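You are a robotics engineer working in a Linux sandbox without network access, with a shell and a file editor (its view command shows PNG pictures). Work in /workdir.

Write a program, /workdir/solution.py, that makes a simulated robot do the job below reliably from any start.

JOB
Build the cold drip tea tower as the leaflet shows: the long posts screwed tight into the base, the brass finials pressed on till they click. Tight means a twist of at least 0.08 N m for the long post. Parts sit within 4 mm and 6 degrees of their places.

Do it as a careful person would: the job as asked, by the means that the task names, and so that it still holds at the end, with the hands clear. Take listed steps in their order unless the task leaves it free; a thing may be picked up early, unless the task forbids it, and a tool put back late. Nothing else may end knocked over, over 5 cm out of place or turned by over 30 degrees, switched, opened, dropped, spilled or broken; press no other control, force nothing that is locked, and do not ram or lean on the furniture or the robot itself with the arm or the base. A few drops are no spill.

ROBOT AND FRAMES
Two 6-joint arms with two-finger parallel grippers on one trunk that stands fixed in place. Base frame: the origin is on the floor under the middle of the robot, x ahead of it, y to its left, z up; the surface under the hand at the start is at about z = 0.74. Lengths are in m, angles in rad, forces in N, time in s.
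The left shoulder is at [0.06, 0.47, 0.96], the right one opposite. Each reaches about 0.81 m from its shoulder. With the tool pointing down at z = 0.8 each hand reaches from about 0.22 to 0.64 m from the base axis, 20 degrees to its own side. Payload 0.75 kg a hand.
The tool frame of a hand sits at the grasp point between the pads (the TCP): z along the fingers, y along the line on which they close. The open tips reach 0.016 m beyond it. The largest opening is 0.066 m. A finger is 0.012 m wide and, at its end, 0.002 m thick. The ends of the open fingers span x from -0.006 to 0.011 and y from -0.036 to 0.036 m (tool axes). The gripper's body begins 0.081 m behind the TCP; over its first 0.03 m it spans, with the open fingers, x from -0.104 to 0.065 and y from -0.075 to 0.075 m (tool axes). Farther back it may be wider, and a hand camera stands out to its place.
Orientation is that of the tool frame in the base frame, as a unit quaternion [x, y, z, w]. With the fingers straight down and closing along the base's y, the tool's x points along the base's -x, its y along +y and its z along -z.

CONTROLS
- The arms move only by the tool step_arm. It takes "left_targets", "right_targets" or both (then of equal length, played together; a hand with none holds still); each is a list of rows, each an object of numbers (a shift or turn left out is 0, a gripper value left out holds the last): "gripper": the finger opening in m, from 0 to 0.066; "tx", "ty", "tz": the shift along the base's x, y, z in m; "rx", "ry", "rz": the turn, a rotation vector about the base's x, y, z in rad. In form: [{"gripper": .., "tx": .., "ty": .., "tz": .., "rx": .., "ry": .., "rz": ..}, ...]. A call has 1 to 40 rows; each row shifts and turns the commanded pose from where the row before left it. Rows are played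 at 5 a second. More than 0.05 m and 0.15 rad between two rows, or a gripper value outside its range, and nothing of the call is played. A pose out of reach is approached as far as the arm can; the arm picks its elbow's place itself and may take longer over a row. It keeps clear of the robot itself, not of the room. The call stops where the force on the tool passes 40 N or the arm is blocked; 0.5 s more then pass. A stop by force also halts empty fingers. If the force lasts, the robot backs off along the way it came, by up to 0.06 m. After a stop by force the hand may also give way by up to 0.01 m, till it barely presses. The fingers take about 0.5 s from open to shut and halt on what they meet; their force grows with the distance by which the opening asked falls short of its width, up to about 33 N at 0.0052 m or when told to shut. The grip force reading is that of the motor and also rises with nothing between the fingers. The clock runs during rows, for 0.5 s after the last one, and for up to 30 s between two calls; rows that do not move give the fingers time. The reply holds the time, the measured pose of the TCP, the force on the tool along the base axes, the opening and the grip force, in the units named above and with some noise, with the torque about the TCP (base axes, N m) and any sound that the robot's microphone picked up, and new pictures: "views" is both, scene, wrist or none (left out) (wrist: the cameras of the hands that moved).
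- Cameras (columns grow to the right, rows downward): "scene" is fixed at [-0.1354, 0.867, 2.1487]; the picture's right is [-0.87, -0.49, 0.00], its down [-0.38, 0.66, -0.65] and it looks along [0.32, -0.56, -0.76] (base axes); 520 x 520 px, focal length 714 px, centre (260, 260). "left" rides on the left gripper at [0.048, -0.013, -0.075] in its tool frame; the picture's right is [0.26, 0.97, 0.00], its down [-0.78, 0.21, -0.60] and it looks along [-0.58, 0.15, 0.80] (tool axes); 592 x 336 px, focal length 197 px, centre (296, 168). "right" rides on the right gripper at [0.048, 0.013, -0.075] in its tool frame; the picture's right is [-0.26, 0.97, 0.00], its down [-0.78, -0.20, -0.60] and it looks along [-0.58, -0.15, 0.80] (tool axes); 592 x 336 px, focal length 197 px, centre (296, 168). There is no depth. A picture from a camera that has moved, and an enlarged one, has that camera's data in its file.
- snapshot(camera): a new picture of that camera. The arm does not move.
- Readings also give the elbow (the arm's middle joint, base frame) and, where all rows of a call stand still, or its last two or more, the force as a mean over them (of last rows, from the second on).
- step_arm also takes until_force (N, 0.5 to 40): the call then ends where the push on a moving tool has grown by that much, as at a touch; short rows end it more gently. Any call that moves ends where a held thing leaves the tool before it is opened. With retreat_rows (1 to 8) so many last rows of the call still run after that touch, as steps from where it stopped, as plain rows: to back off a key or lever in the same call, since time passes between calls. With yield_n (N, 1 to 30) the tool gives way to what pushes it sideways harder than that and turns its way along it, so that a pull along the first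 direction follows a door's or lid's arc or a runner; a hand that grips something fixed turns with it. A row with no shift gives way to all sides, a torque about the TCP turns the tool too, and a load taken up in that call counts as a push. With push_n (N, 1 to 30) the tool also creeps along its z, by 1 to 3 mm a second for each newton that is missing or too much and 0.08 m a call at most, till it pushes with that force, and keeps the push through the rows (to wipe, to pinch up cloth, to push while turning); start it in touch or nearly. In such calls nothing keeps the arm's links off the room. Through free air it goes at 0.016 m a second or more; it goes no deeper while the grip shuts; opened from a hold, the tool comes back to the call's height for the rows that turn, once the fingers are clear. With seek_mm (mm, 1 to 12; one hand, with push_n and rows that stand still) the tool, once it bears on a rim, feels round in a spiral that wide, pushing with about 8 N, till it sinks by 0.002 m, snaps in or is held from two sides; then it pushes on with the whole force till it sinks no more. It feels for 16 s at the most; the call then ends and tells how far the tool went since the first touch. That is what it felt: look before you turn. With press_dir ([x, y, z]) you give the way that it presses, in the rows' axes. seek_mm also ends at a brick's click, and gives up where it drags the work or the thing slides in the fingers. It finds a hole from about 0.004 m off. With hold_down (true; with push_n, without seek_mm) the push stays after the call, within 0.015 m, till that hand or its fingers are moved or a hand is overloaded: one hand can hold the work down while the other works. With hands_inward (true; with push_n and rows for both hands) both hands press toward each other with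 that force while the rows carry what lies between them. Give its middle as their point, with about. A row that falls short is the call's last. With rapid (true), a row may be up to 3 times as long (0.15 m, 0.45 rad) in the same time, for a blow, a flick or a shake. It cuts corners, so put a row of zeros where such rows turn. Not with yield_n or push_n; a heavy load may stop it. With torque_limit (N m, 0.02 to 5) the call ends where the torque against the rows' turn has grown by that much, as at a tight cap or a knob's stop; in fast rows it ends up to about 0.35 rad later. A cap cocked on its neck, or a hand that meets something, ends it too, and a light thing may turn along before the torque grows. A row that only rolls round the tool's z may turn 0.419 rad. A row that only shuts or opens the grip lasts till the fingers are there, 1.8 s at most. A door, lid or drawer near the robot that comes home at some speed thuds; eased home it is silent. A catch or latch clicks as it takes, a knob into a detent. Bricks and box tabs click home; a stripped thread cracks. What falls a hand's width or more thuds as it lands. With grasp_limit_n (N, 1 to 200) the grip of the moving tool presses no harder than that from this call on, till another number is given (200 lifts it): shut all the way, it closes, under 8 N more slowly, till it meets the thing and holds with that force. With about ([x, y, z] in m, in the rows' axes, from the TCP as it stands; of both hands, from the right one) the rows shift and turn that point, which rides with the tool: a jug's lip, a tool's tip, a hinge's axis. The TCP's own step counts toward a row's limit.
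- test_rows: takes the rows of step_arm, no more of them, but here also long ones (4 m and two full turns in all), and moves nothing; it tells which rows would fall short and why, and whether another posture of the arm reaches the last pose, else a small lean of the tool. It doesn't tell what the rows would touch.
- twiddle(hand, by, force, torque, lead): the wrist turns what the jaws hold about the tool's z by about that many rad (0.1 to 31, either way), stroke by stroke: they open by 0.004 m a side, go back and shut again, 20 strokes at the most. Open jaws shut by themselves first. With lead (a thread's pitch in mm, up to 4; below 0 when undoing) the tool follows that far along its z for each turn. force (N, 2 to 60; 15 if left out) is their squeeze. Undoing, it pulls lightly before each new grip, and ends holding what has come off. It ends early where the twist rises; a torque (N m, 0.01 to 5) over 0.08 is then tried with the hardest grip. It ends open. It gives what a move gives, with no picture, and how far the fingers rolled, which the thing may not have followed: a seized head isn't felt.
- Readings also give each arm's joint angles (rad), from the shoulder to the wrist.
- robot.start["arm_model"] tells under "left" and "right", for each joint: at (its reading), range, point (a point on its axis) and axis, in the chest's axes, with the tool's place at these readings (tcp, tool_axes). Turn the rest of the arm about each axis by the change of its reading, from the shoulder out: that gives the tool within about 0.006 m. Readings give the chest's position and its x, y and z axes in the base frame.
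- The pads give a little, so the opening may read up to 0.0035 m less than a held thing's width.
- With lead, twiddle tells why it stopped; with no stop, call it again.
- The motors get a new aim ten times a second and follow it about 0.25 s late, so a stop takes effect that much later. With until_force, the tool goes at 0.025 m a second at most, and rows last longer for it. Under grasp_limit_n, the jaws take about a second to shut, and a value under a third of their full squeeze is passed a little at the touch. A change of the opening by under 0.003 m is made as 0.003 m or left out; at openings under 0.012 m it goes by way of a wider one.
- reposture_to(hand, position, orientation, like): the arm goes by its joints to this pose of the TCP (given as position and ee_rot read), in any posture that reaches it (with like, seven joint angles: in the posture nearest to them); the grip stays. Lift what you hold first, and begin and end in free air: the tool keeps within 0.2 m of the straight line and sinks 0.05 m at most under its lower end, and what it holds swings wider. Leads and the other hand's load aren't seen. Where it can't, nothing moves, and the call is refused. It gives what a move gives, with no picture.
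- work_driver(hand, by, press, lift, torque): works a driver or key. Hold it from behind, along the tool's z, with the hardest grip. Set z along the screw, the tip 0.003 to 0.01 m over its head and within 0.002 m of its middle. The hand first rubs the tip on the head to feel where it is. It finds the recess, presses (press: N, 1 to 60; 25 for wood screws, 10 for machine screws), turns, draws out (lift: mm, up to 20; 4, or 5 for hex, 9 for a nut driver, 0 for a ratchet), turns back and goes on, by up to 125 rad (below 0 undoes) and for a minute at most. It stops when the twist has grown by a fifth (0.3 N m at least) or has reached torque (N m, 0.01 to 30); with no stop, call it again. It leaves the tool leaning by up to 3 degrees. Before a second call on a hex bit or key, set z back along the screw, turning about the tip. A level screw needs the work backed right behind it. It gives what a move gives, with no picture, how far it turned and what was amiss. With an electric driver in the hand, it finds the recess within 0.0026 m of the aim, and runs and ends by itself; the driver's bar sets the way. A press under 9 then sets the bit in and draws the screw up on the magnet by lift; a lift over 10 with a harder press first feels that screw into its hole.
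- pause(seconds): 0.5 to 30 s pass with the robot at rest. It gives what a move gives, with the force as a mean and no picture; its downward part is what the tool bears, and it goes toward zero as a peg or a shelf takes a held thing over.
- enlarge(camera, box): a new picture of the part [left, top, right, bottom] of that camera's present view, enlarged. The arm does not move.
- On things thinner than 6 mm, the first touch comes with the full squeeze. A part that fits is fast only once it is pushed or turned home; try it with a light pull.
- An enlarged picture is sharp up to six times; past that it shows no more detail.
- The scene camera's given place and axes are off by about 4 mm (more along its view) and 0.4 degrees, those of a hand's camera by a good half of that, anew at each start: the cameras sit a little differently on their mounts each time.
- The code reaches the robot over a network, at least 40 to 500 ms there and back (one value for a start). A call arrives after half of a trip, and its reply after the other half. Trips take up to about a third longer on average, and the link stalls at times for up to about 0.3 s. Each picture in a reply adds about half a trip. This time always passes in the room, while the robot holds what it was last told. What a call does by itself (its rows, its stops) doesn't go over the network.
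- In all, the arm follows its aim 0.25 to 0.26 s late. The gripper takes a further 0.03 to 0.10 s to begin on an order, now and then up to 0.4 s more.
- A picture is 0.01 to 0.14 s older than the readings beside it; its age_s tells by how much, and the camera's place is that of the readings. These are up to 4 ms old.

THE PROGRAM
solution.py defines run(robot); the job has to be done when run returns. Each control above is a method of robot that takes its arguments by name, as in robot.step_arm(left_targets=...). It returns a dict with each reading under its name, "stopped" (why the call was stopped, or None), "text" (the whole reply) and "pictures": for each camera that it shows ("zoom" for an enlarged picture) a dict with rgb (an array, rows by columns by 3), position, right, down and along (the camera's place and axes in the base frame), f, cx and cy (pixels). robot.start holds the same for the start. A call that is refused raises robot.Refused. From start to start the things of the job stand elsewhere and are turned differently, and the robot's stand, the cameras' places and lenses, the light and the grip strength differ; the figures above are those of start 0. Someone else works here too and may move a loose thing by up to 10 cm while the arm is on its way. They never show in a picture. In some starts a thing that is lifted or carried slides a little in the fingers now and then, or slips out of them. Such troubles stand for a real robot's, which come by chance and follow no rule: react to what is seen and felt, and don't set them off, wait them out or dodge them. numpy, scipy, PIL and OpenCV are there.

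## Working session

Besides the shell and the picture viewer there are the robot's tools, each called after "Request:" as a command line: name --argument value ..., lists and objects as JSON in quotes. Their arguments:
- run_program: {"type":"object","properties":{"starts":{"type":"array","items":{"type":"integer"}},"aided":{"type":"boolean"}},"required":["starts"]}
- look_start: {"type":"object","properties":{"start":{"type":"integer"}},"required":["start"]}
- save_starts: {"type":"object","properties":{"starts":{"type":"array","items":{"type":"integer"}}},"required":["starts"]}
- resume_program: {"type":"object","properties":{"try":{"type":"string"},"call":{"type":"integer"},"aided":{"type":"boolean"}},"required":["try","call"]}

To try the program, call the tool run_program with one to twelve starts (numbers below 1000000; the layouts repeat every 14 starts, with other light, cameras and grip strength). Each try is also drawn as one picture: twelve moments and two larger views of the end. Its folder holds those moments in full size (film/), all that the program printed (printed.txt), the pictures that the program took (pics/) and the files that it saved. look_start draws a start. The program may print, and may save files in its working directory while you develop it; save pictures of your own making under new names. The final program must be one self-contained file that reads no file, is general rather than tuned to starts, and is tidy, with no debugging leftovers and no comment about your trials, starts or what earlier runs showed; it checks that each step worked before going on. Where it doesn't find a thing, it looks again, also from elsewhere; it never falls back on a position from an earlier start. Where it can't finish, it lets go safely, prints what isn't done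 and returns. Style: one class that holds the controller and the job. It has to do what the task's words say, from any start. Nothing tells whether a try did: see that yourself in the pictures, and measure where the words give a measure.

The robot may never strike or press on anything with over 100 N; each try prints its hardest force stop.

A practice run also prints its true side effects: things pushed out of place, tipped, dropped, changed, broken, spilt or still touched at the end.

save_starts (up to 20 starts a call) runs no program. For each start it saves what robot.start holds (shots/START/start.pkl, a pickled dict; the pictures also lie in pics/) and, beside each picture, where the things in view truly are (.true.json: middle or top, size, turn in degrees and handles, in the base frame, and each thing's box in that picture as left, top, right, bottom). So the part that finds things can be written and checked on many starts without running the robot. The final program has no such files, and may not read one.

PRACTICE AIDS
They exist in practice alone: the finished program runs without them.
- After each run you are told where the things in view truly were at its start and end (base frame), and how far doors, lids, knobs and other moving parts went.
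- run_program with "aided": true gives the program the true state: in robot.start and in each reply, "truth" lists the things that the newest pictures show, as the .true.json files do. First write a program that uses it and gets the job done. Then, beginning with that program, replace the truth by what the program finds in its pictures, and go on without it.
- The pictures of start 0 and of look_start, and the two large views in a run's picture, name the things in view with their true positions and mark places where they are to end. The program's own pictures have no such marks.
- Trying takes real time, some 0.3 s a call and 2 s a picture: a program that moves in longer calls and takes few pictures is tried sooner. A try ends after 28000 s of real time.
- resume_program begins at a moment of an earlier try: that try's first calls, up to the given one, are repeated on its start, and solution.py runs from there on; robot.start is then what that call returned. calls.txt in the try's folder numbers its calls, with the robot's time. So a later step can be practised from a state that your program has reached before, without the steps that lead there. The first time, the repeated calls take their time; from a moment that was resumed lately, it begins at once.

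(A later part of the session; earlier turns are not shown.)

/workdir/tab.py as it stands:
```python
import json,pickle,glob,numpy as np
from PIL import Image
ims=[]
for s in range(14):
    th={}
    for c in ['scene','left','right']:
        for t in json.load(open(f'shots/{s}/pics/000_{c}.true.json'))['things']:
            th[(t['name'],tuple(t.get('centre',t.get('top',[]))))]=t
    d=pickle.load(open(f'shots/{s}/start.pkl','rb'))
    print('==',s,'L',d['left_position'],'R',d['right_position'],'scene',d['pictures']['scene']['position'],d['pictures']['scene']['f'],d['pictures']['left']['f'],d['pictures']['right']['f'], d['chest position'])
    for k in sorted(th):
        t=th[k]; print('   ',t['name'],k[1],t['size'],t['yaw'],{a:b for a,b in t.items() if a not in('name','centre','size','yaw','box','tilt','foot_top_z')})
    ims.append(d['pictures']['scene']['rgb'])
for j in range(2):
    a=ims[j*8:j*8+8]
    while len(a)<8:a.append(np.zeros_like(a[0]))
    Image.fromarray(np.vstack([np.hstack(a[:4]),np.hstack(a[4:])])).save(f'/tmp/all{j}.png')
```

View /tmp/all0.png

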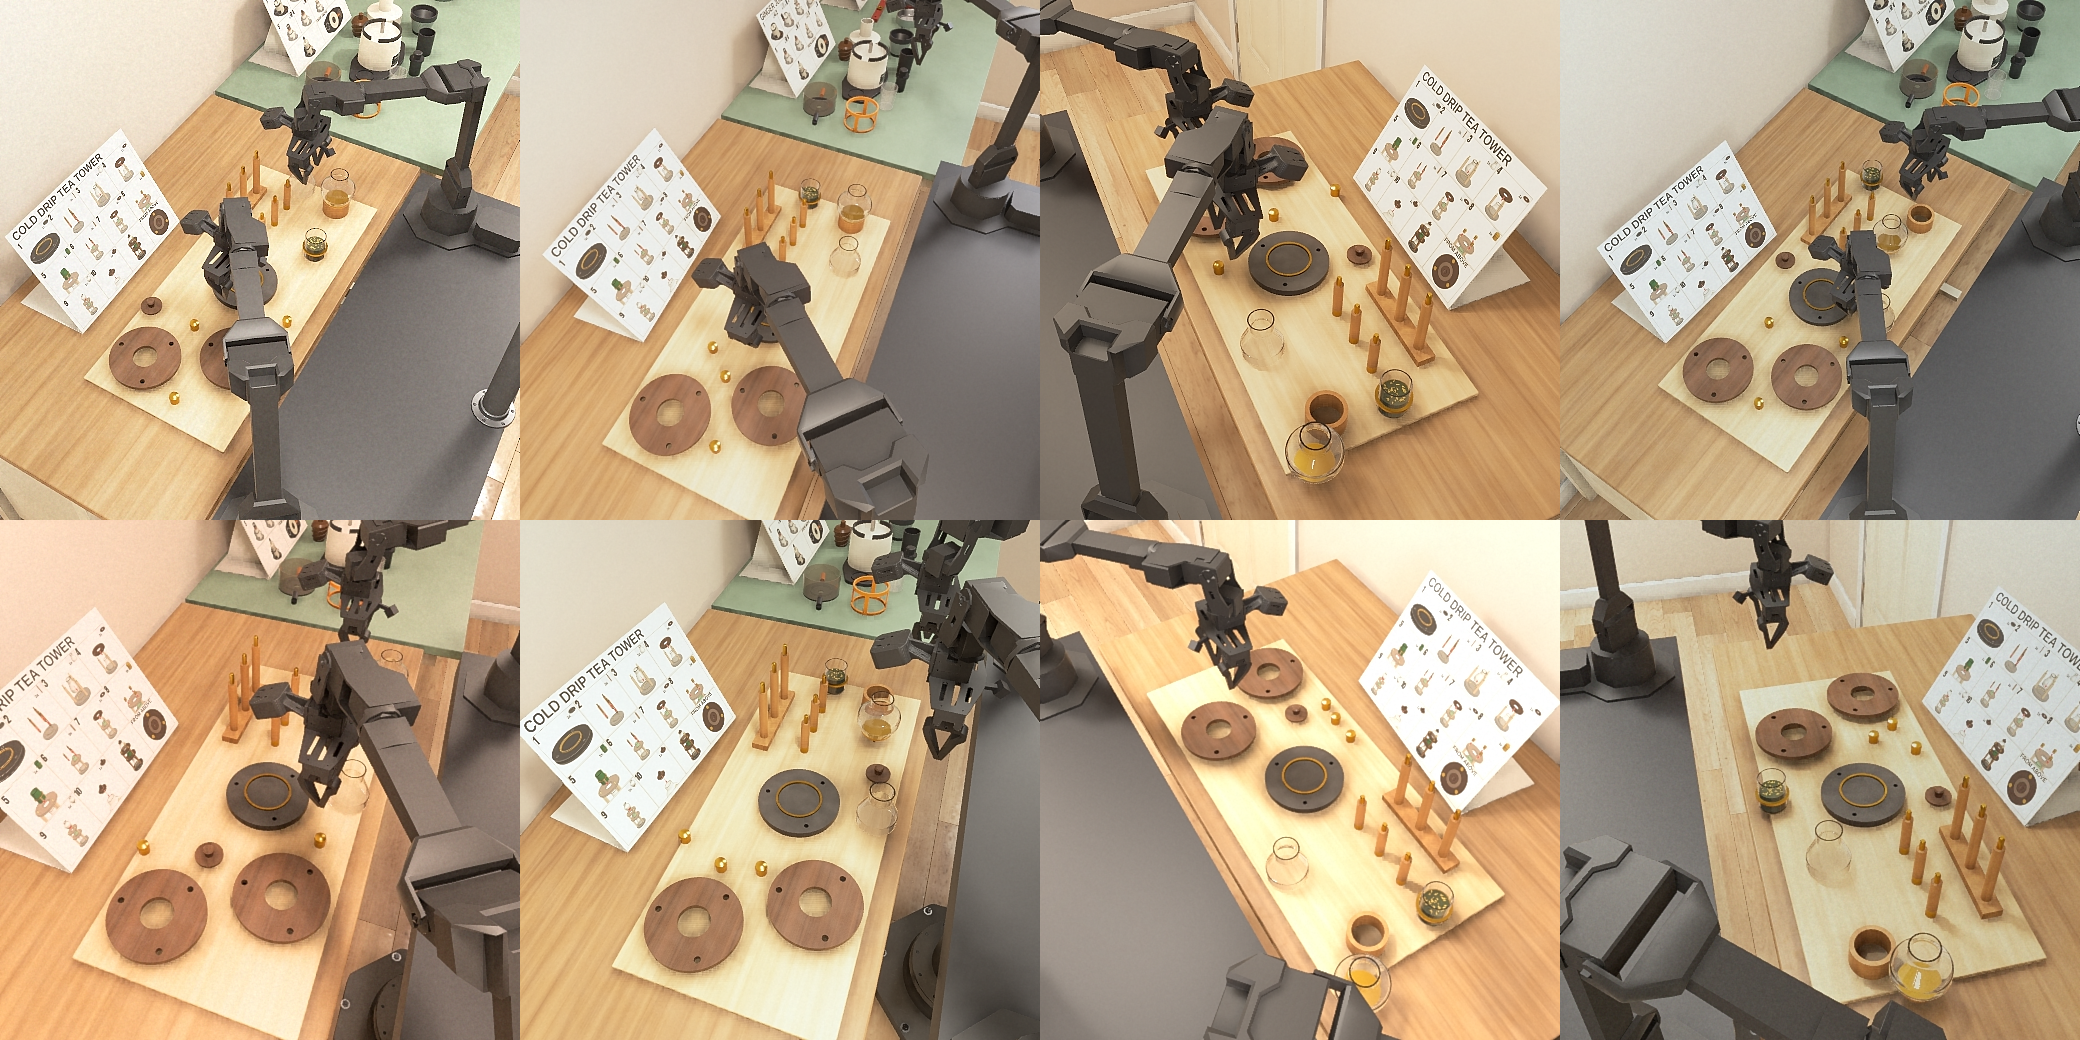

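View /tmp/all1.png

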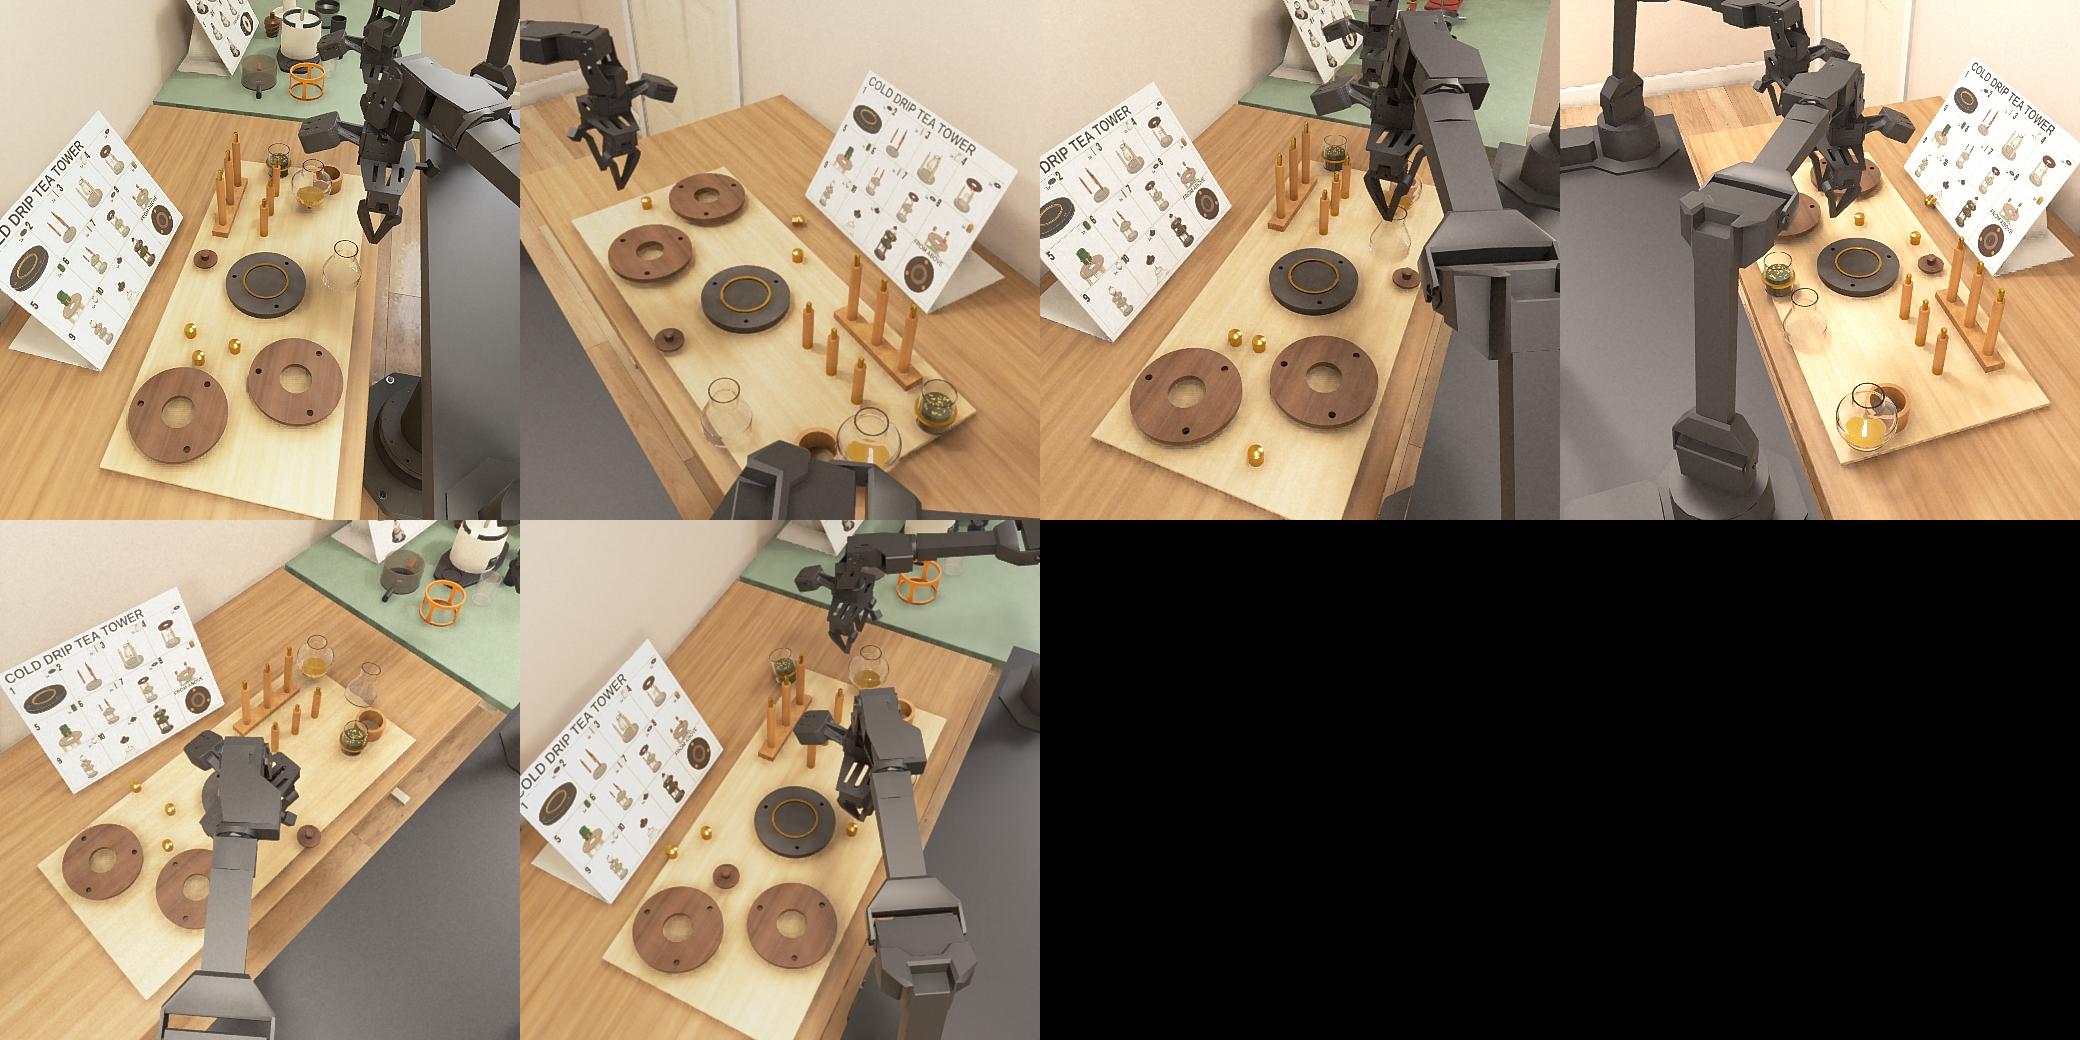

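```bash
cd /workdir; cat > solution.py <<'E'
import numpy as np
def run(robot):
    for box in ([280,60,510,290],[290,70,410,190],[380,100,500,220],[280,140,400,260],[350,190,470,310]):
        r=robot.enlarge(camera='scene',box=box)
        print(r['text'], r['pictures']['zoom']['rgb'].shape, r['pictures']['zoom']['f'])
    for box in ([170,250,280,350],[80,160,240,300],[260,240,410,410],[160,360,460,480],[120,310,180,370],[255,195,300,275]):
        r=robot.enlarge(camera='scene',box=box)
        print(r['text'], r['pictures']['zoom']['rgb'].shape, r['pictures']['zoom']['f'])
    print(robot.start['truth'])
    print([a for a in dir(robot)])
E
```

```text
(no output)
```

Request:
run_program --starts '[9]' --aided true

```text
start 9: the program ran to its end; ended at 4 s after 11 calls; force stops 0; side effects: none; picture: runs/003_start9/film.png
truly, at the start (base frame, m): ring shelf middle [0.57, 0.365, 0.767], turned -90.0 degrees; ring shelf middle [0.39, 0.265, 0.767], turned -90.0 degrees; short post middle [0.52, -0.09, 0.802], turned -90.0 degrees; short post middle [0.52, -0.16, 0.802], turned -90.0 degrees; short post middle [0.52, -0.23, 0.802], turned -90.0 degrees; tea flask middle [0.32, -0.16, 0.795], turned 176.0 degrees; leaf glass middle [0.595, -0.328, 0.786], turned -42.0 degrees; water globe middle [0.45, -0.341, 0.813], turned -163.0 degrees; globe lid middle [0.321, 0.043, 0.765], turned -4.0 degrees; long post middle [0.615, -0.09, 0.836], turned 90.0 degrees; brass finial middle [0.701, 0.207, 0.751], turned -125.0 degrees; long post middle [0.615, -0.16, 0.836], turned 90.0 degrees; brass finial middle [0.454, 0.423, 0.763], turned 55.0 degrees; long post middle [0.615, -0.23, 0.836], turned 90.0 degrees; brass finial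 middle [0.63, 0.105, 0.763], turned 90.0 degrees; wiper cage middle [0.52, -0.75, 0.775], turned -90.0 degrees
truly, at the end (base frame, m): ring shelf middle [0.57, 0.365, 0.767], turned -90.0 degrees; ring shelf middle [0.39, 0.265, 0.767], turned -90.0 degrees; short post middle [0.52, -0.09, 0.802], turned -90.0 degrees; short post middle [0.52, -0.16, 0.802], turned -90.0 degrees; short post middle [0.52, -0.23, 0.802], turned -90.0 degrees; tea flask middle [0.32, -0.16, 0.795], turned 176.0 degrees; leaf glass middle [0.595, -0.328, 0.786], turned -42.0 degrees; water globe middle [0.45, -0.341, 0.813], turned -163.0 degrees; globe lid middle [0.321, 0.043, 0.765], turned -4.0 degrees; long post middle [0.615, -0.09, 0.836], turned 90.0 degrees; brass finial middle [0.701, 0.207, 0.751], turned -125.0 degrees; long post middle [0.615, -0.16, 0.836], turned 90.0 degrees; brass finial middle [0.454, 0.423, 0.763], turned 55.0 degrees; long post middle [0.615, -0.23, 0.836], turned 90.0 degrees; brass finial middle [0.63, 0.105, 0.763], turned 90.0 degrees; wiper cage middle [0.52, -0.75, 0.775], turned -90.0 degrees
 0.01], 'yaw': -90.0, 'tilt': 0, 'foot_top_z': [0.762, 0.772]}, {'name': 'short post', 'centre': [0.52, -0.09, 0.802], 'size': [0.019, 0.019, 0.105], 'yaw': -90.0, 'tilt': 0, 'foot_top_z': [0.75, 0.855]}, {'name': 'short post', 'centre': [0.52, -0.16, 0.802], 'size': [0.019, 0.019, 0.105], 'yaw': -90.0, 'tilt': 0, 'foot_top_z': [0.75, 0.855]}, {'name': 'short post', 'centre': [0.52, -0.23, 0.802], 'size': [0.019, 0.019, 0.105], 'yaw': -90.0, 'tilt': 0, 'foot_top_z': [0.75, 0.855]}, {'name': 'tea flask', 'centre': [0.32, -0.16, 0.795], 'size': [0.08, 0.08, 0.09], 'yaw': 176.0, 'tilt': 0, 'foot_top_z': [0.75, 0.84]}, {'name': 'leaf glass', 'centre':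 [0.595, -0.328, 0.786], 'size': [0.065, 0.063, 0.072], 'yaw': -42.0, 'tilt': 0, 'foot_top_z': [0.75, 0.822]}, {'name': 'water globe', 'centre': [0.45, -0.341, 0.813], 'size': [0.092, 0.09, 0.126], 'yaw': -163.0, 'tilt': 0, 'foot_top_z': [0.75, 0.876]}, {'name': 'globe lid', 'centre': [0.321, 0.043, 0.765], 'size': [0.052, 0.052, 0.031], 'yaw': -4.0, 'tilt': 0, 'foot_top_z': [0.75, 0.781]}, {'name': 'long post', 'centre': [0.615, -0.09, 0.836], 'size': [0.019, 0.019, 0.158], 'yaw': 90.0, 'tilt': 0, 'foot_top_z': [0.757, 0.915]}, {'name': 'brass finial', 'centre': [0.701, 0.207, 0.751], 'size': [0.024, 0.024, 0.026], 'yaw': -125.0, 'tilt': 87, 'foot_top_z': [0.736, 0.766]}, {'name': 'long post', 'centre': [0.615, -0.16, 0.836], 'size': [0.019, 0.019, 0.158], 'yaw': 90.0, 'tilt': 0, 'foot_top_z': [0.757, 0.915]}, {'name': 'brass finial', 'centre': [0.454, 0.423, 0.763], 'size': [0.024, 0.024, 0.026], 'yaw': 55.0, 'tilt': 0, 'foot_top_z': [0.75, 0.776]}, {'name': 'long post', 'centre': [0.615, -0.23, 0.836], 'size': [0.019, 0.019, 0.158], 'yaw': 90.0, 'tilt': 0, 'foot_top_z': [0.757, 0.915]}, {'name': 'brass finial', 'centre': [0.63, 0.105, 0.763], 'size': [0.024, 0.024, 0.026], 'yaw': 90.0, 'tilt': 0, 'foot_top_z': [0.75, 0.776]}, {'name': 'wiper cage', 'centre': [0.52, -0.75, 0.775], 'size': [0.108, 0.108, 0.07], 'yaw': -90.0, 'tilt': 0, 'foot_top_z': [0.74, 0.81]}]
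['Refused', '__class__', '__delattr__', '__dict__', '__dir__', '__doc__', '__eq__', '__firstlineno__', '__format__', '__ge__', '__getattr__', '__getattribute__', '__getstate__', '__gt__', '__hash__', '__init__', '__init_subclass__', '__le__', '__lt__', '__module__', '__ne__', '__new__', '__reduce__', '__reduce_ex__', '__repr__', '__setattr__', '__sizeof__', '__static_attributes__', '__str__', '__subclasshook__', '__weakref__', '_answer', '_n', 'start']
```

```bash
cd /workdir/runs/003_start9; ls -R . | head -60; head -c 1500 printed.txt; cat calls.txt; cat pics/001*.json | head -c 1500
```

```text
.:
calls.txt
film
film.png
pics
printed.txt
solution.py

./film:
00_0s.png
01_0s.png
02_0s.png
03_0s.png
04_0s.png
05_0s.png
06_4s.png
07_4s.png
08_4s.png
09_4s.png
10_4s.png
11_4s.png

./pics:
000_left.json
000_left.png
000_right.json
000_right.png
000_scene.json
000_scene.png
001_zoom.json
001_zoom.png
002_zoom.json
002_zoom.png
003_zoom.json
003_zoom.png
004_zoom.json
004_zoom.png
005_zoom.json
005_zoom.png
006_zoom.json
006_zoom.png
007_zoom.json
007_zoom.png
008_zoom.json
008_zoom.png
009_zoom.json
009_zoom.png
010_zoom.json
010_zoom.png
011_zoom.json
011_zoom.png
2.26 times; it has an f, cx and cy of its own (520, 520, 3) 1615.0
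4.33 times; it has an f, cx and cy of its own (520, 520, 3) 3095.5
4.33 times; it has an f, cx and cy of its own (520, 520, 3) 3095.5
4.33 times; it has an f, cx and cy of its own (520, 520, 3) 3095.5
4.33 times; it has an f, cx and cy of its own (520, 520, 3) 3095.5
4.73 times; it has an f, cx and cy of its own (520, 520, 3) 3376.9
3.25 times; it has an f, cx and cy of its own (520, 520, 3) 2321.6
3.06 times; it has an f, cx and cy of its own (520, 520, 3) 2185.1
1.73 times; it has an f, cx and cy of its own (520, 520, 3) 1238.2
8.67 times; it has an f, cx and cy of its own (520, 520, 3) 6191.0
6.50 times; it has an f, cx and cy of its own (520, 520, 3) 4643.2
[{'name': 'ring shelf', 'centre': [0.57, 0.365, 0.767], 'size': [0.163, 0.164, 0.01], 'yaw': -90.0, 'tilt': 0, 'foot_top_z': [0.762, 0.772]}, {'name': 'ring shelf', 'centre': [0.39, 0.265, 0.767], 'size': [0.163, 0.164, 0.01], 'yaw': -90.0, 'tilt': 0, 'foot_top_z': [0.762, 0.772]}, {'name': 'short post', 'centre': [0.52, -0.09, 0.802], 'size': [0.019, 0.019, 0.105], 'yaw': -90.0, 'tilt': 0, 'foot_top_z': [0.75, 0.855]}, {'name': 'short post', 'centre': [0.52, -0.16, 0.802], 'size': [0.019, 0.019, 0.105], 'yaw': -90.0, 'tilt': 0, 'foot_top_z': [0.75, 0.855]}, {'name': 'short post', 'centre': [0.52, -0.23, 0.802], 'size': [0.019, 0.019, 0.105], 'yaw': -90.0, 'tilt': 0, 'foot_top_z': [0.75, 0.855]}, {'name': 'tea flask', 'centre': [0.32, -0.16, 0.795], 'si1 0.1 s enlarge
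2 0.4 s enlarge
3 0.8 s enlarge
4 1.1 s enlarge
5 1.4 s enlarge
6 1.7 s enlarge
7 1.9 s enlarge
8 2.3 s enlarge
9 2.7 s enlarge
10 3.0 s enlarge
11 3.3 s enlarge
{"position": [0.0337, -0.7624, 1.683], "right": [0.8385, -0.5449, 0.0], "down": [-0.3582, -0.5512, -0.7536], "along": [0.4106, 0.6319, -0.6574], "f": 1615.0, "cx": -45.2, "cy": 452.2, "age_s": 0.035}
```

View /workdir/runs/003_start9/film.png

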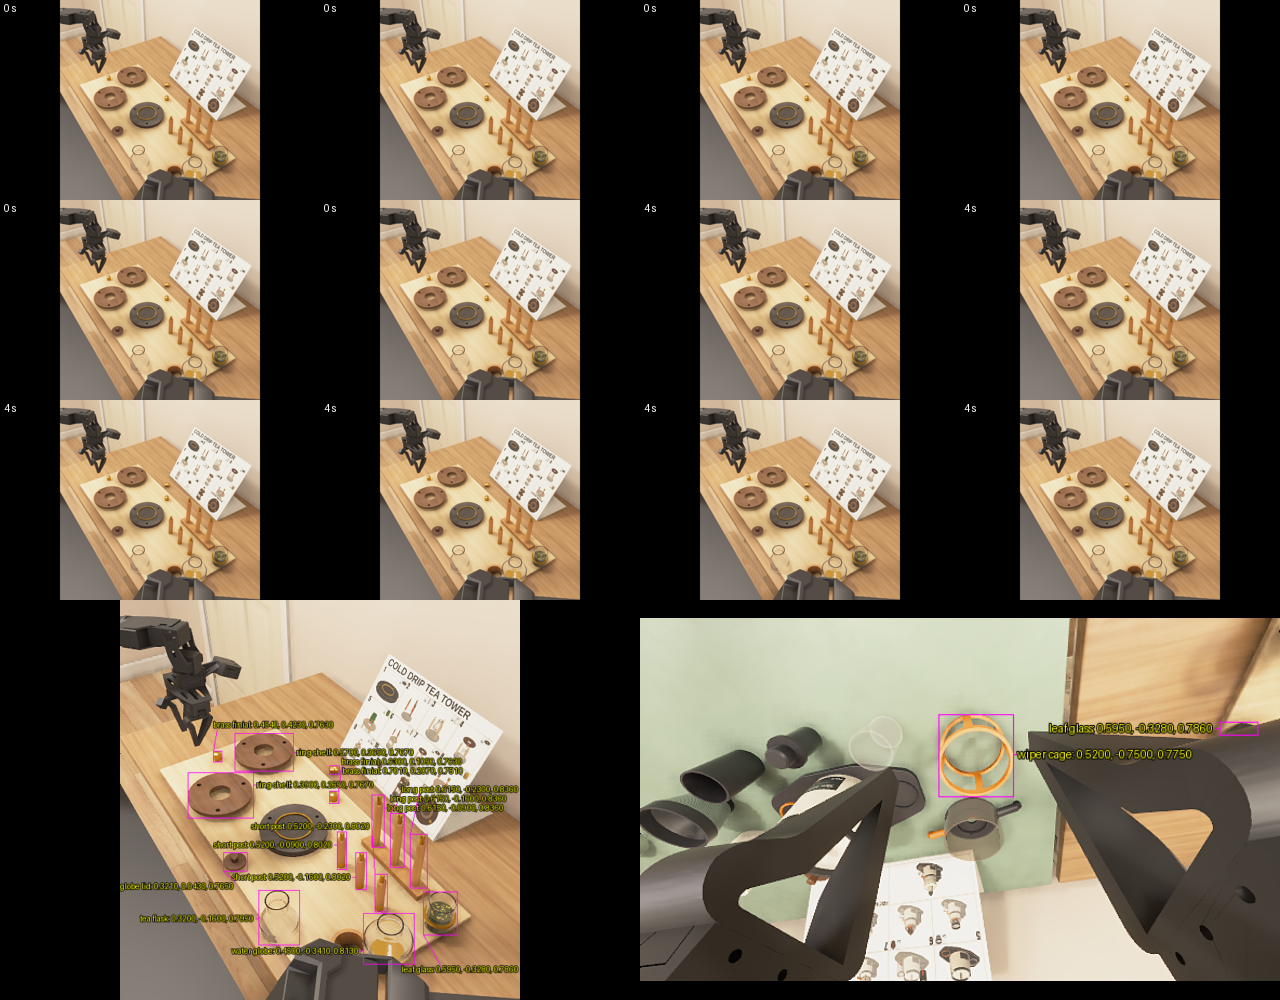

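```bash
cd /workdir; cat > mont.py <<'E'
import sys,numpy as np
from PIL import Image,ImageDraw
def mont(files,out,cols=3,scale=1.0,label=True):
    ims=[Image.open(f).convert('RGB') for f in files]
    if scale!=1: ims=[i.resize((int(i.width*scale),int(i.height*scale)),Image.LANCZOS) for i in ims]
    w=max(i.width for i in ims);h=max(i.height for i in ims)
    rows=(len(ims)+cols-1)//cols
    M=Image.new('RGB',(w*cols,h*rows))
    for k,(i,f) in enumerate(zip(ims,files)):
        M.paste(i,((k%cols)*w,(k//cols)*h))
        if label: ImageDraw.Draw(M).text(((k%cols)*w+3,(k//cols)*h+3),f.split('/')[-1],fill=(0,0,255))
    M.save(out)
if __name__=='__main__':
    mont(sys.argv[4:],sys.argv[1],int(sys.argv[2]),float(sys.argv[3]))
E
python3 mont.py /tmp/m.png 2 1.6 runs/003_start9/pics/00[2-5]_zoom.png; python3 mont.py /tmp/m2.png 3 1 runs/003_start9/pics/00[6-9]_zoom.png runs/003_start9/pics/01*_zoom.png
```

```text
(no output)
```

View /tmp/m.png

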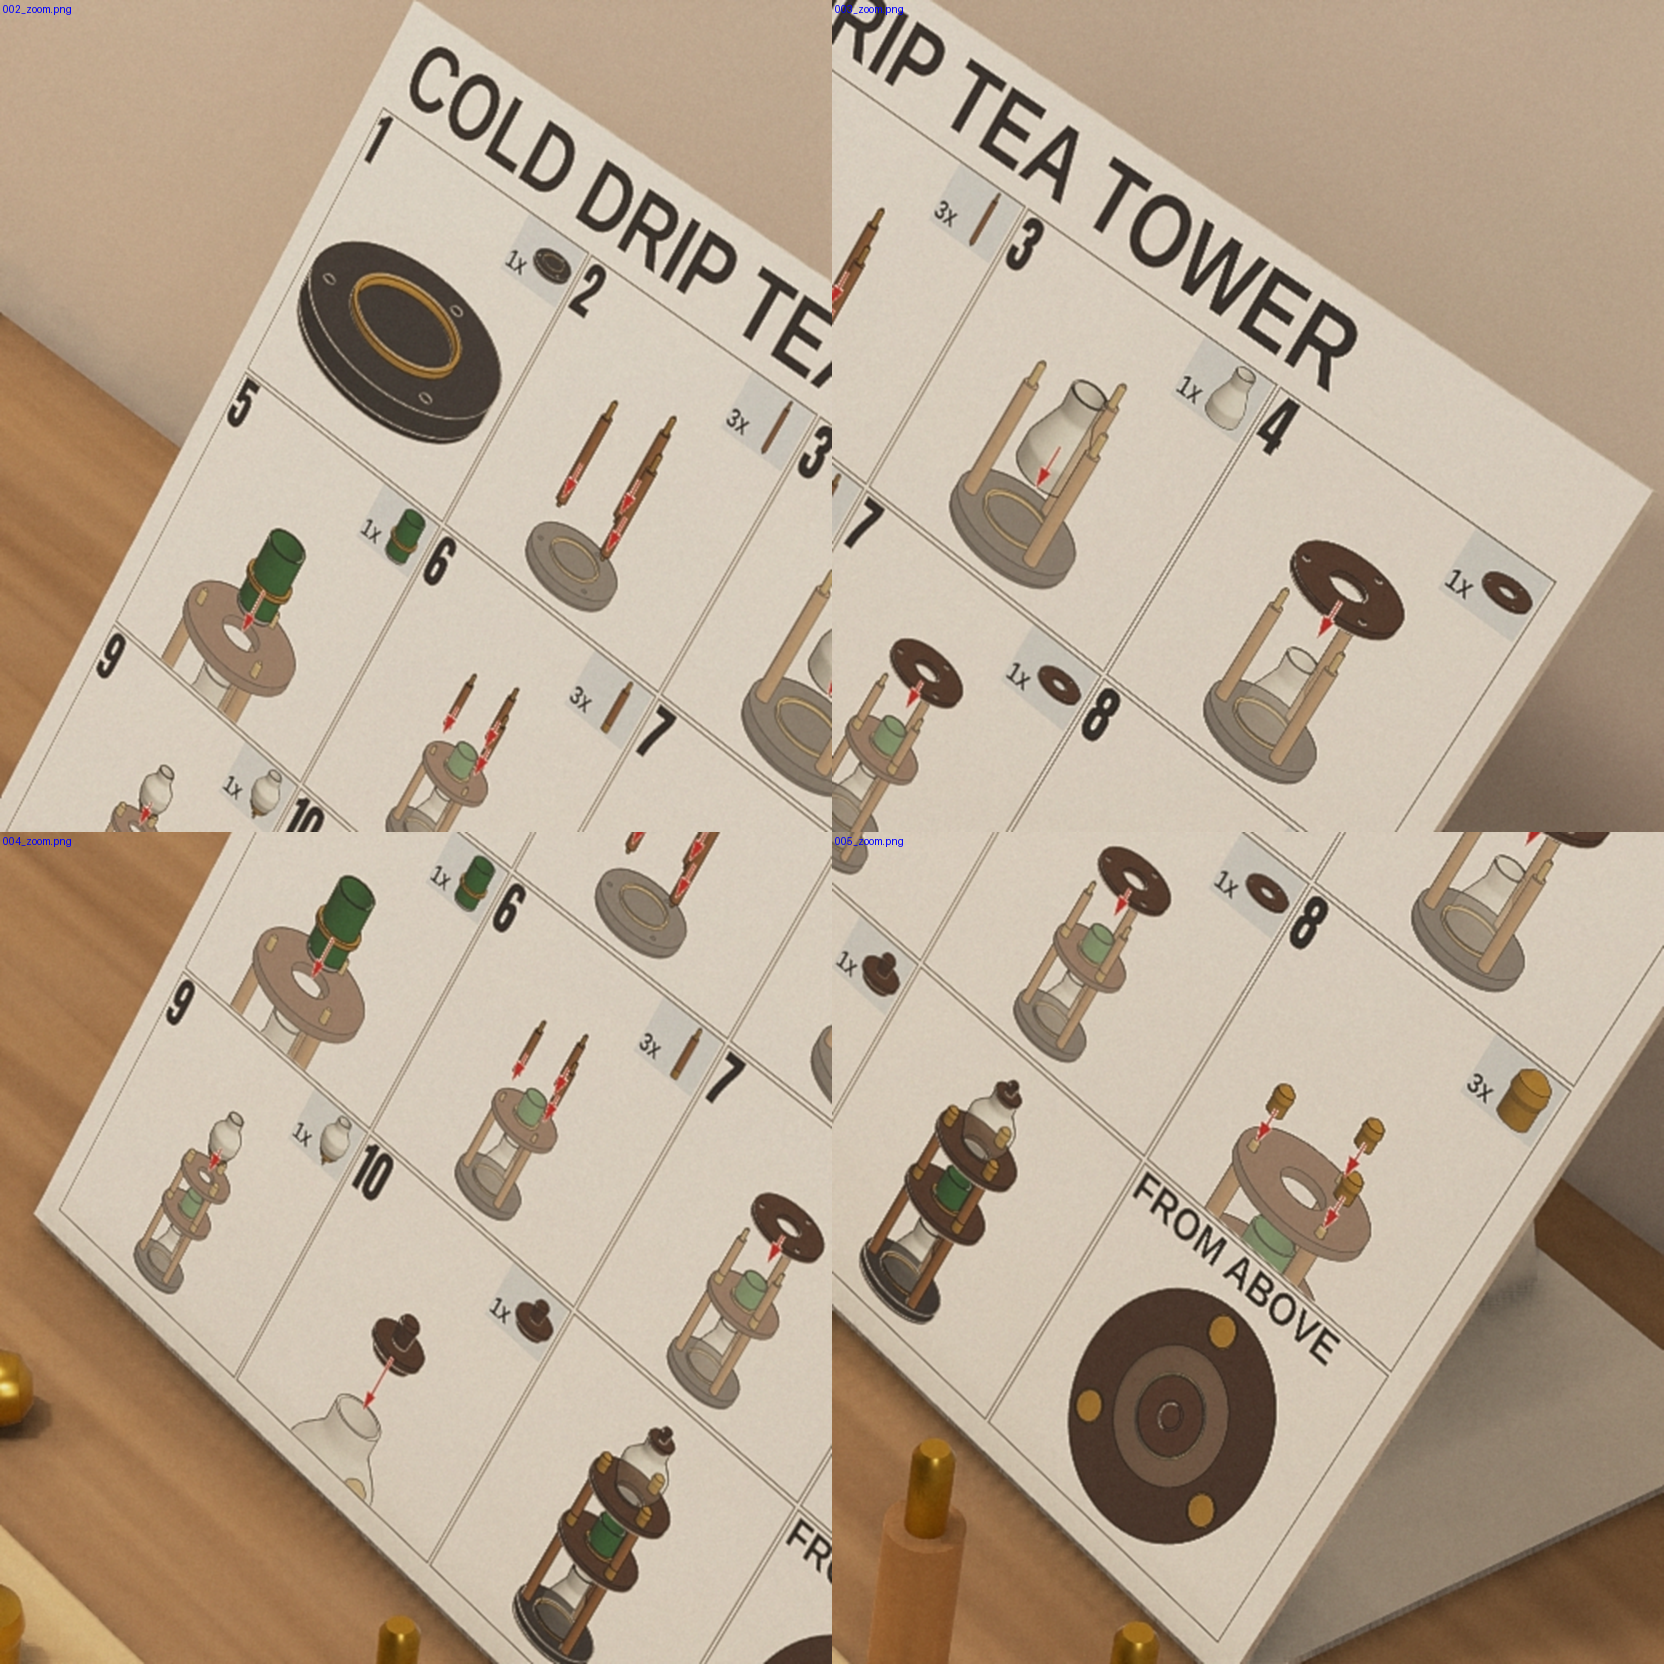

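View /tmp/m2.png

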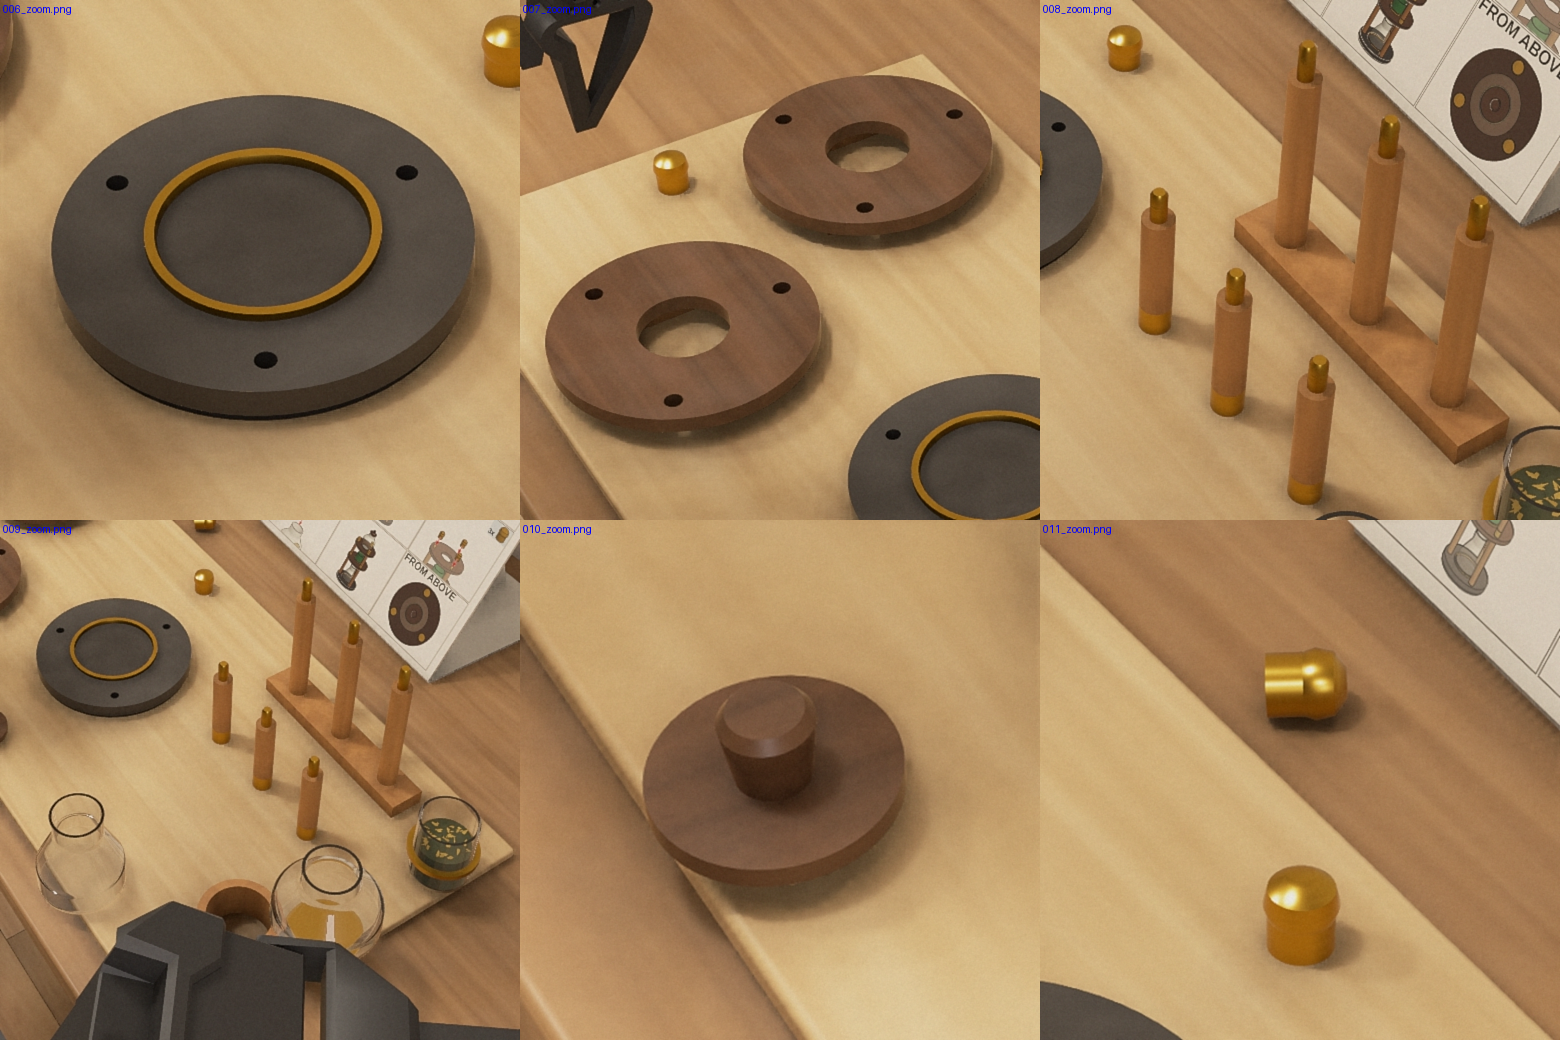

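```bash
mkdir -p /workdir/dev && cd /workdir && mv tab.py mont.py dev/
cat > dev/lib0.py <<'E'
import numpy as np, pickle, time
from scipy.spatial.transform import Rotation as Rot
def rv(v): return Rot.from_rotvec(v).as_matrix()
def lg(R): return Rot.from_matrix(R).as_rotvec()
SH={'left':np.array([.06,.47,.96]),'right':np.array([.06,-.47,.96])}
def tool(az,tilt,roll=0.):
    "tool z leans by tilt towards azimuth az; roll about tool z"
    return rv([0,0,az])@rv([0,np.pi-tilt,0])@rv([0,0,roll])
def azim(h,p): return np.arctan2(p[1]-SH[h][1],p[0]-SH[h][0])
class Bot:
    def __init__(s,robot):
        s.r=robot; s.last=robot.start; s.log=[]
        s.cmd={h:s.pose(h) for h in SH}
        s.keep('start',None,robot.start)
    def pose(s,h):
        return np.array(s.last[h+'_position']),Rot.from_quat(s.last[h+'_ee_rot']).as_matrix()
    def keep(s,name,kw,r):
        if 'left_position' in r: s.last=r
        s.log.append((name,kw,r,{h:(c[0].copy(),c[1].copy()) for h,c in s.cmd.items()}))
        return r
    def call(s,name,**kw): return s.keep(name,kw,getattr(s.r,name)(**kw))
    def rows(s,h,dp,dr,step=.02,turn=.1,n=None,grip=None):
        n=n or int(max(1,np.ceil(np.linalg.norm(dp)/step),np.ceil(np.linalg.norm(dr)/turn)))
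        row=dict(zip(['tx','ty','tz','rx','ry','rz'],[float(x)/n for x in [*dp,*dr]]))
        if grip is not None: row['gripper']=grip
        return [dict(row) for _ in range(n)]
    def to(s,h,p,R=None,step=.02,turn=.1,grip=None,still=0,**kw):
        p0,R0=s.cmd[h]; R=R0 if R is None else R; p=np.array(p,float)
        rows=s.rows(h,p-p0,lg(R@R0.T),step,turn,grip=grip)+[{'tx':0.}]*still
        s.cmd[h]=(p,R)
        while rows:
            k=dict(kw)
            if len(rows)>40: k.pop('views',None)
            r=s.call('step_arm',**{h+'_targets':rows[:40]},**k); rows=rows[40:]
            if r['stopped']: print('STOP',r['stopped']); break
        return r
    def show(s,h,tag=''):
        p,R=s.pose(h);c,C=s.cmd[h]
        print(tag,'t%.1f'%s.last['t'],'p',np.round(p*1e3,1),'err',np.round((p-c)*1e3,1),np.round(np.degrees(lg(R@C.T)),1),'F',s.last[h+'_contact_force'],'T',s.last[h+'_torque'],'w',s.last[h+'_width'],s.last[h+'_finger_force'])
    def save(s): pickle.dump(s.log,open('log.pkl','wb'))
E
cat > dev/e1.py <<'E'
def run(robot):
    b=Bot(robot); h='right'; t0=time.time()
    for i in range(3):
        b.to(h,b.cmd[h][0]); b.show(h,'zero')
    p=np.array([.45,-.12,.98]); R=tool(azim(h,p),.7)
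    r=b.to(h,p,R); b.show(h,'go'); print(r['text'])
    for i in range(3):
        b.to(h,b.cmd[h][0]); b.show(h,'zero')
    b.call('pause',seconds=2); b.show(h,'pause')
    for ax in range(3):
        for sg in (1,-1):
            for i in range(6):
                d=np.zeros(3); d[ax]=sg*.002
                b.to(h,b.cmd[h][0]+d); b.show(h,f'ax{ax}{sg}')
    print(robot.test_rows(right_targets=[{'tx':.3}])['text'])
    print(time.time()-t0)
    b.save()
E
cat > dev/mk.sh <<'E'
#!/bin/bash
cd /workdir/dev; cat "$@" > ../solution.py
E
chmod +x dev/mk.sh; dev/mk.sh lib0.py e1.py
```

```text
(no output)
```

Request:
run_program --starts '[0]'

```text
start 0: the program ran to its end; ended at 40 s after 45 calls; force stops 0; side effects: none; picture: runs/004_start0/film.png
truly, at the start (base frame, m): ring shelf middle [0.52, 0.215, 0.767], turned -90.0 degrees; ring shelf middle [0.34, 0.115, 0.767], turned -90.0 degrees; short post middle [0.47, -0.24, 0.802], turned -90.0 degrees; short post middle [0.47, -0.31, 0.802], turned -90.0 degrees; short post middle [0.47, -0.38, 0.802], turned -90.0 degrees; tea flask middle [0.469, -0.464, 0.795], turned -35.0 degrees; leaf glass middle [0.328, -0.265, 0.786], turned -173.0 degrees; water globe middle [0.35, -0.44, 0.817], turned -90.0 degrees; globe lid middle [0.595, 0.084, 0.765], turned 177.0 degrees; long post middle [0.565, -0.24, 0.836], turned 90.0 degrees; brass finial middle [0.473, 0.082, 0.763], turned -36.0 degrees; long post middle [0.565, -0.31, 0.836], turned 90.0 degrees; brass finial middle [0.406, 0.268, 0.763], turned -88.0 degrees; long post middle [0.565, -0.38, 0.836], turned 90.0 degrees; brass finial middle [0.287, -0.035, 0.763], turned 145.0 degrees; tower base middle [0.435,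 -0.09, 0.761], turned -90.0 degrees
truly, at the end (base frame, m): ring shelf middle [0.52, 0.215, 0.767], turned -90.0 degrees; ring shelf middle [0.34, 0.115, 0.767], turned -90.0 degrees; short post middle [0.47, -0.24, 0.802], turned -90.0 degrees; short post middle [0.47, -0.31, 0.802], turned -90.0 degrees; short post middle [0.47, -0.38, 0.802], turned -90.0 degrees; tea flask middle [0.469, -0.464, 0.795], turned -35.0 degrees; leaf glass middle [0.328, -0.265, 0.786], turned -173.0 degrees; water globe middle [0.35, -0.44, 0.817], turned -90.0 degrees; globe lid middle [0.595, 0.084, 0.765], turned 177.0 degrees; long post middle [0.565, -0.24, 0.836], turned 90.0 degrees; brass finial middle [0.473, 0.082, 0.763], turned -36.0 degrees; brass finial middle [0.406, 0.268, 0.763], turned -88.0 degrees; long post middle [0.565, -0.38, 0.836], turned 90.0 degrees; brass finial middle [0.287, -0.035, 0.763], turned 145.0 degrees; tower base middle [0.435, -0.09, 0.761], turned -90.0 degrees; drip tower board middle [0.435, -0.09, 0.765], turned -90.0 degrees
.0659 0.0
ax1-1 t25.8 p [ 449.  -113.4  975.1] err [-1.  -3.4 -4.9] [-0.1  0.9  0.1] F [-1.1, -1.5, -0.3] T [0.02, -0.05, 0.02] w 0.0659 0.1
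ax1-1 t26.6 p [ 448.9 -113.1  975.3] err [-1.1 -1.1 -4.7] [0.1 0.8 0.2] F [1.3, 1.2, 1.3] T [-0.03, 0.04, -0.01] w 0.0659 0.0
ax1-1 t27.5 p [ 448.4 -112.6  975.2] err [-1.6  1.4 -4.8] [0.  0.9 0.5] F [0.4, 1.7, 0.6] T [0.01, 0.05, -0.01] w 0.0659 0.0
ax1-1 t28.3 p [ 447.6 -113.4  973.5] err [-2.4  2.6 -6.5] [-0.1  0.9  0.6] F [-0.2, 2.8, 0.2] T [-0.01, 0.0, -0.01] w 0.0659 0.0
ax1-1 t29.1 p [ 447.6 -115.5  971.3] err [-2.4  2.5 -8.7] [-0.3  1.3  0.4] F [1.3, 2.1, 0.2] T [-0.06, 0.05, -0.02] w 0.0659 0.0
ax1-1 t29.9 p [ 447.4 -117.4  969.1] err [ -2.6   2.6 -10.9] [-0.4  1.4  0.5] F [2.1, 2.5, 0.7] T [-0.03, 0.0, 0.03] w 0.0659 0.0
ax21 t30.7 p [ 447.5 -117.8  969.9] err [ -2.5   2.2 -12.1] [-0.3  1.4  0.6] F [2.0, 2.3, -0.8] T [-0.01, -0.01, 0.0] w 0.0659 0.0
ax21 t31.6 p [ 447.  -118.7  970.8] err [ -3.    1.3 -13.2] [-0.4  1.4  0.6] F [2.1, 1.1, -0.1] T [0.01, -0.01, -0.02] w 0.0659 0.1
ax21 t32.4 p [ 446.3 -119.5  971.2] err [ -3.7   0.5 -14.8] [-0.6  1.5  0.6] F [1.4, 1.1, -2.1] T [-0.01, -0.02, -0.01] w 0.0659 0.0
ax21 t33.2 p [ 446.2 -120.5  972.3] err [ -3.8  -0.5 -15.7] [-0.7  1.8  0.5] F [-0.6, 1.0, -1.9] T [0.03, -0.05, 0.0] w 0.0659 0.2
ax21 t34.0 p [ 446.5 -120.7  973.8] err [ -3.5  -0.7 -16.2] [-0.9  1.8  0.6] F [1.1, -0.5, -1.0] T [0.02, -0.03, -0.03] w 0.0659 0.2
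ax21 t34.8 p [ 446.3 -121.   976.8] err [ -3.7  -1.  -15.2] [-0.9  1.8  0.6] F [-0.2, -0.2, -1.4] T [0.03, -0.02, 0.01] w 0.0659 0.1
ax2-1 t35.6 p [ 446.9 -120.5  977.3] err [ -3.1  -0.5 -12.7] [-0.6  1.7  0.5] F [1.4, 0.4, -0.8] T [-0.02, 0.02, 0.01] w 0.0659 0.1
ax2-1 t36.4 p [ 447.7 -119.7  978.5] err [-2.3  0.3 -9.5] [-0.3  1.3  0.4] F [1.3, 1.5, -0.1] T [-0.05, 0.05, -0.02] w 0.0659 0.0
ax2-1 t37.3 p [ 447.9 -119.6  978.2] err [-2.1  0.4 -7.8] [-0.2  1.2  0.5] F [1.8, 2.2, 0.1] T [-0.02, 0.07, -0.02] w 0.0659 0.0
ax2-1 t38.1 p [ 448.5 -119.1  978.8] err [-1.5  0.9 -5.2] [0.  1.  0.6] F [1.1, 0.0, 0.6] T [-0.02, 0.04, 0.0] w 0.0659 0.1
ax2-1 t38.9 p [ 448.6 -119.1  978.5] err [-1.4  0.9 -3.5] [0.  0.9 0.5] F [0.7, 0.8, 1.1] T [0.01, 0.04, -0.02] w 0.0659 0.1
ax2-1 t39.7 p [ 448.5 -119.1  977.6] err [-1.5  0.9 -2.4] [0.1 0.8 0.5] F [0.5, 1.0, 1.1] T [-0.04, 0.03, 0.01] w 0.0659 0.0
right hand would fall short: row 1 (row 1: the arm is stretched; short by 0.077 m and 0.0 rad; no clear posture reaches the last pose from here)
27.8959903717041
```

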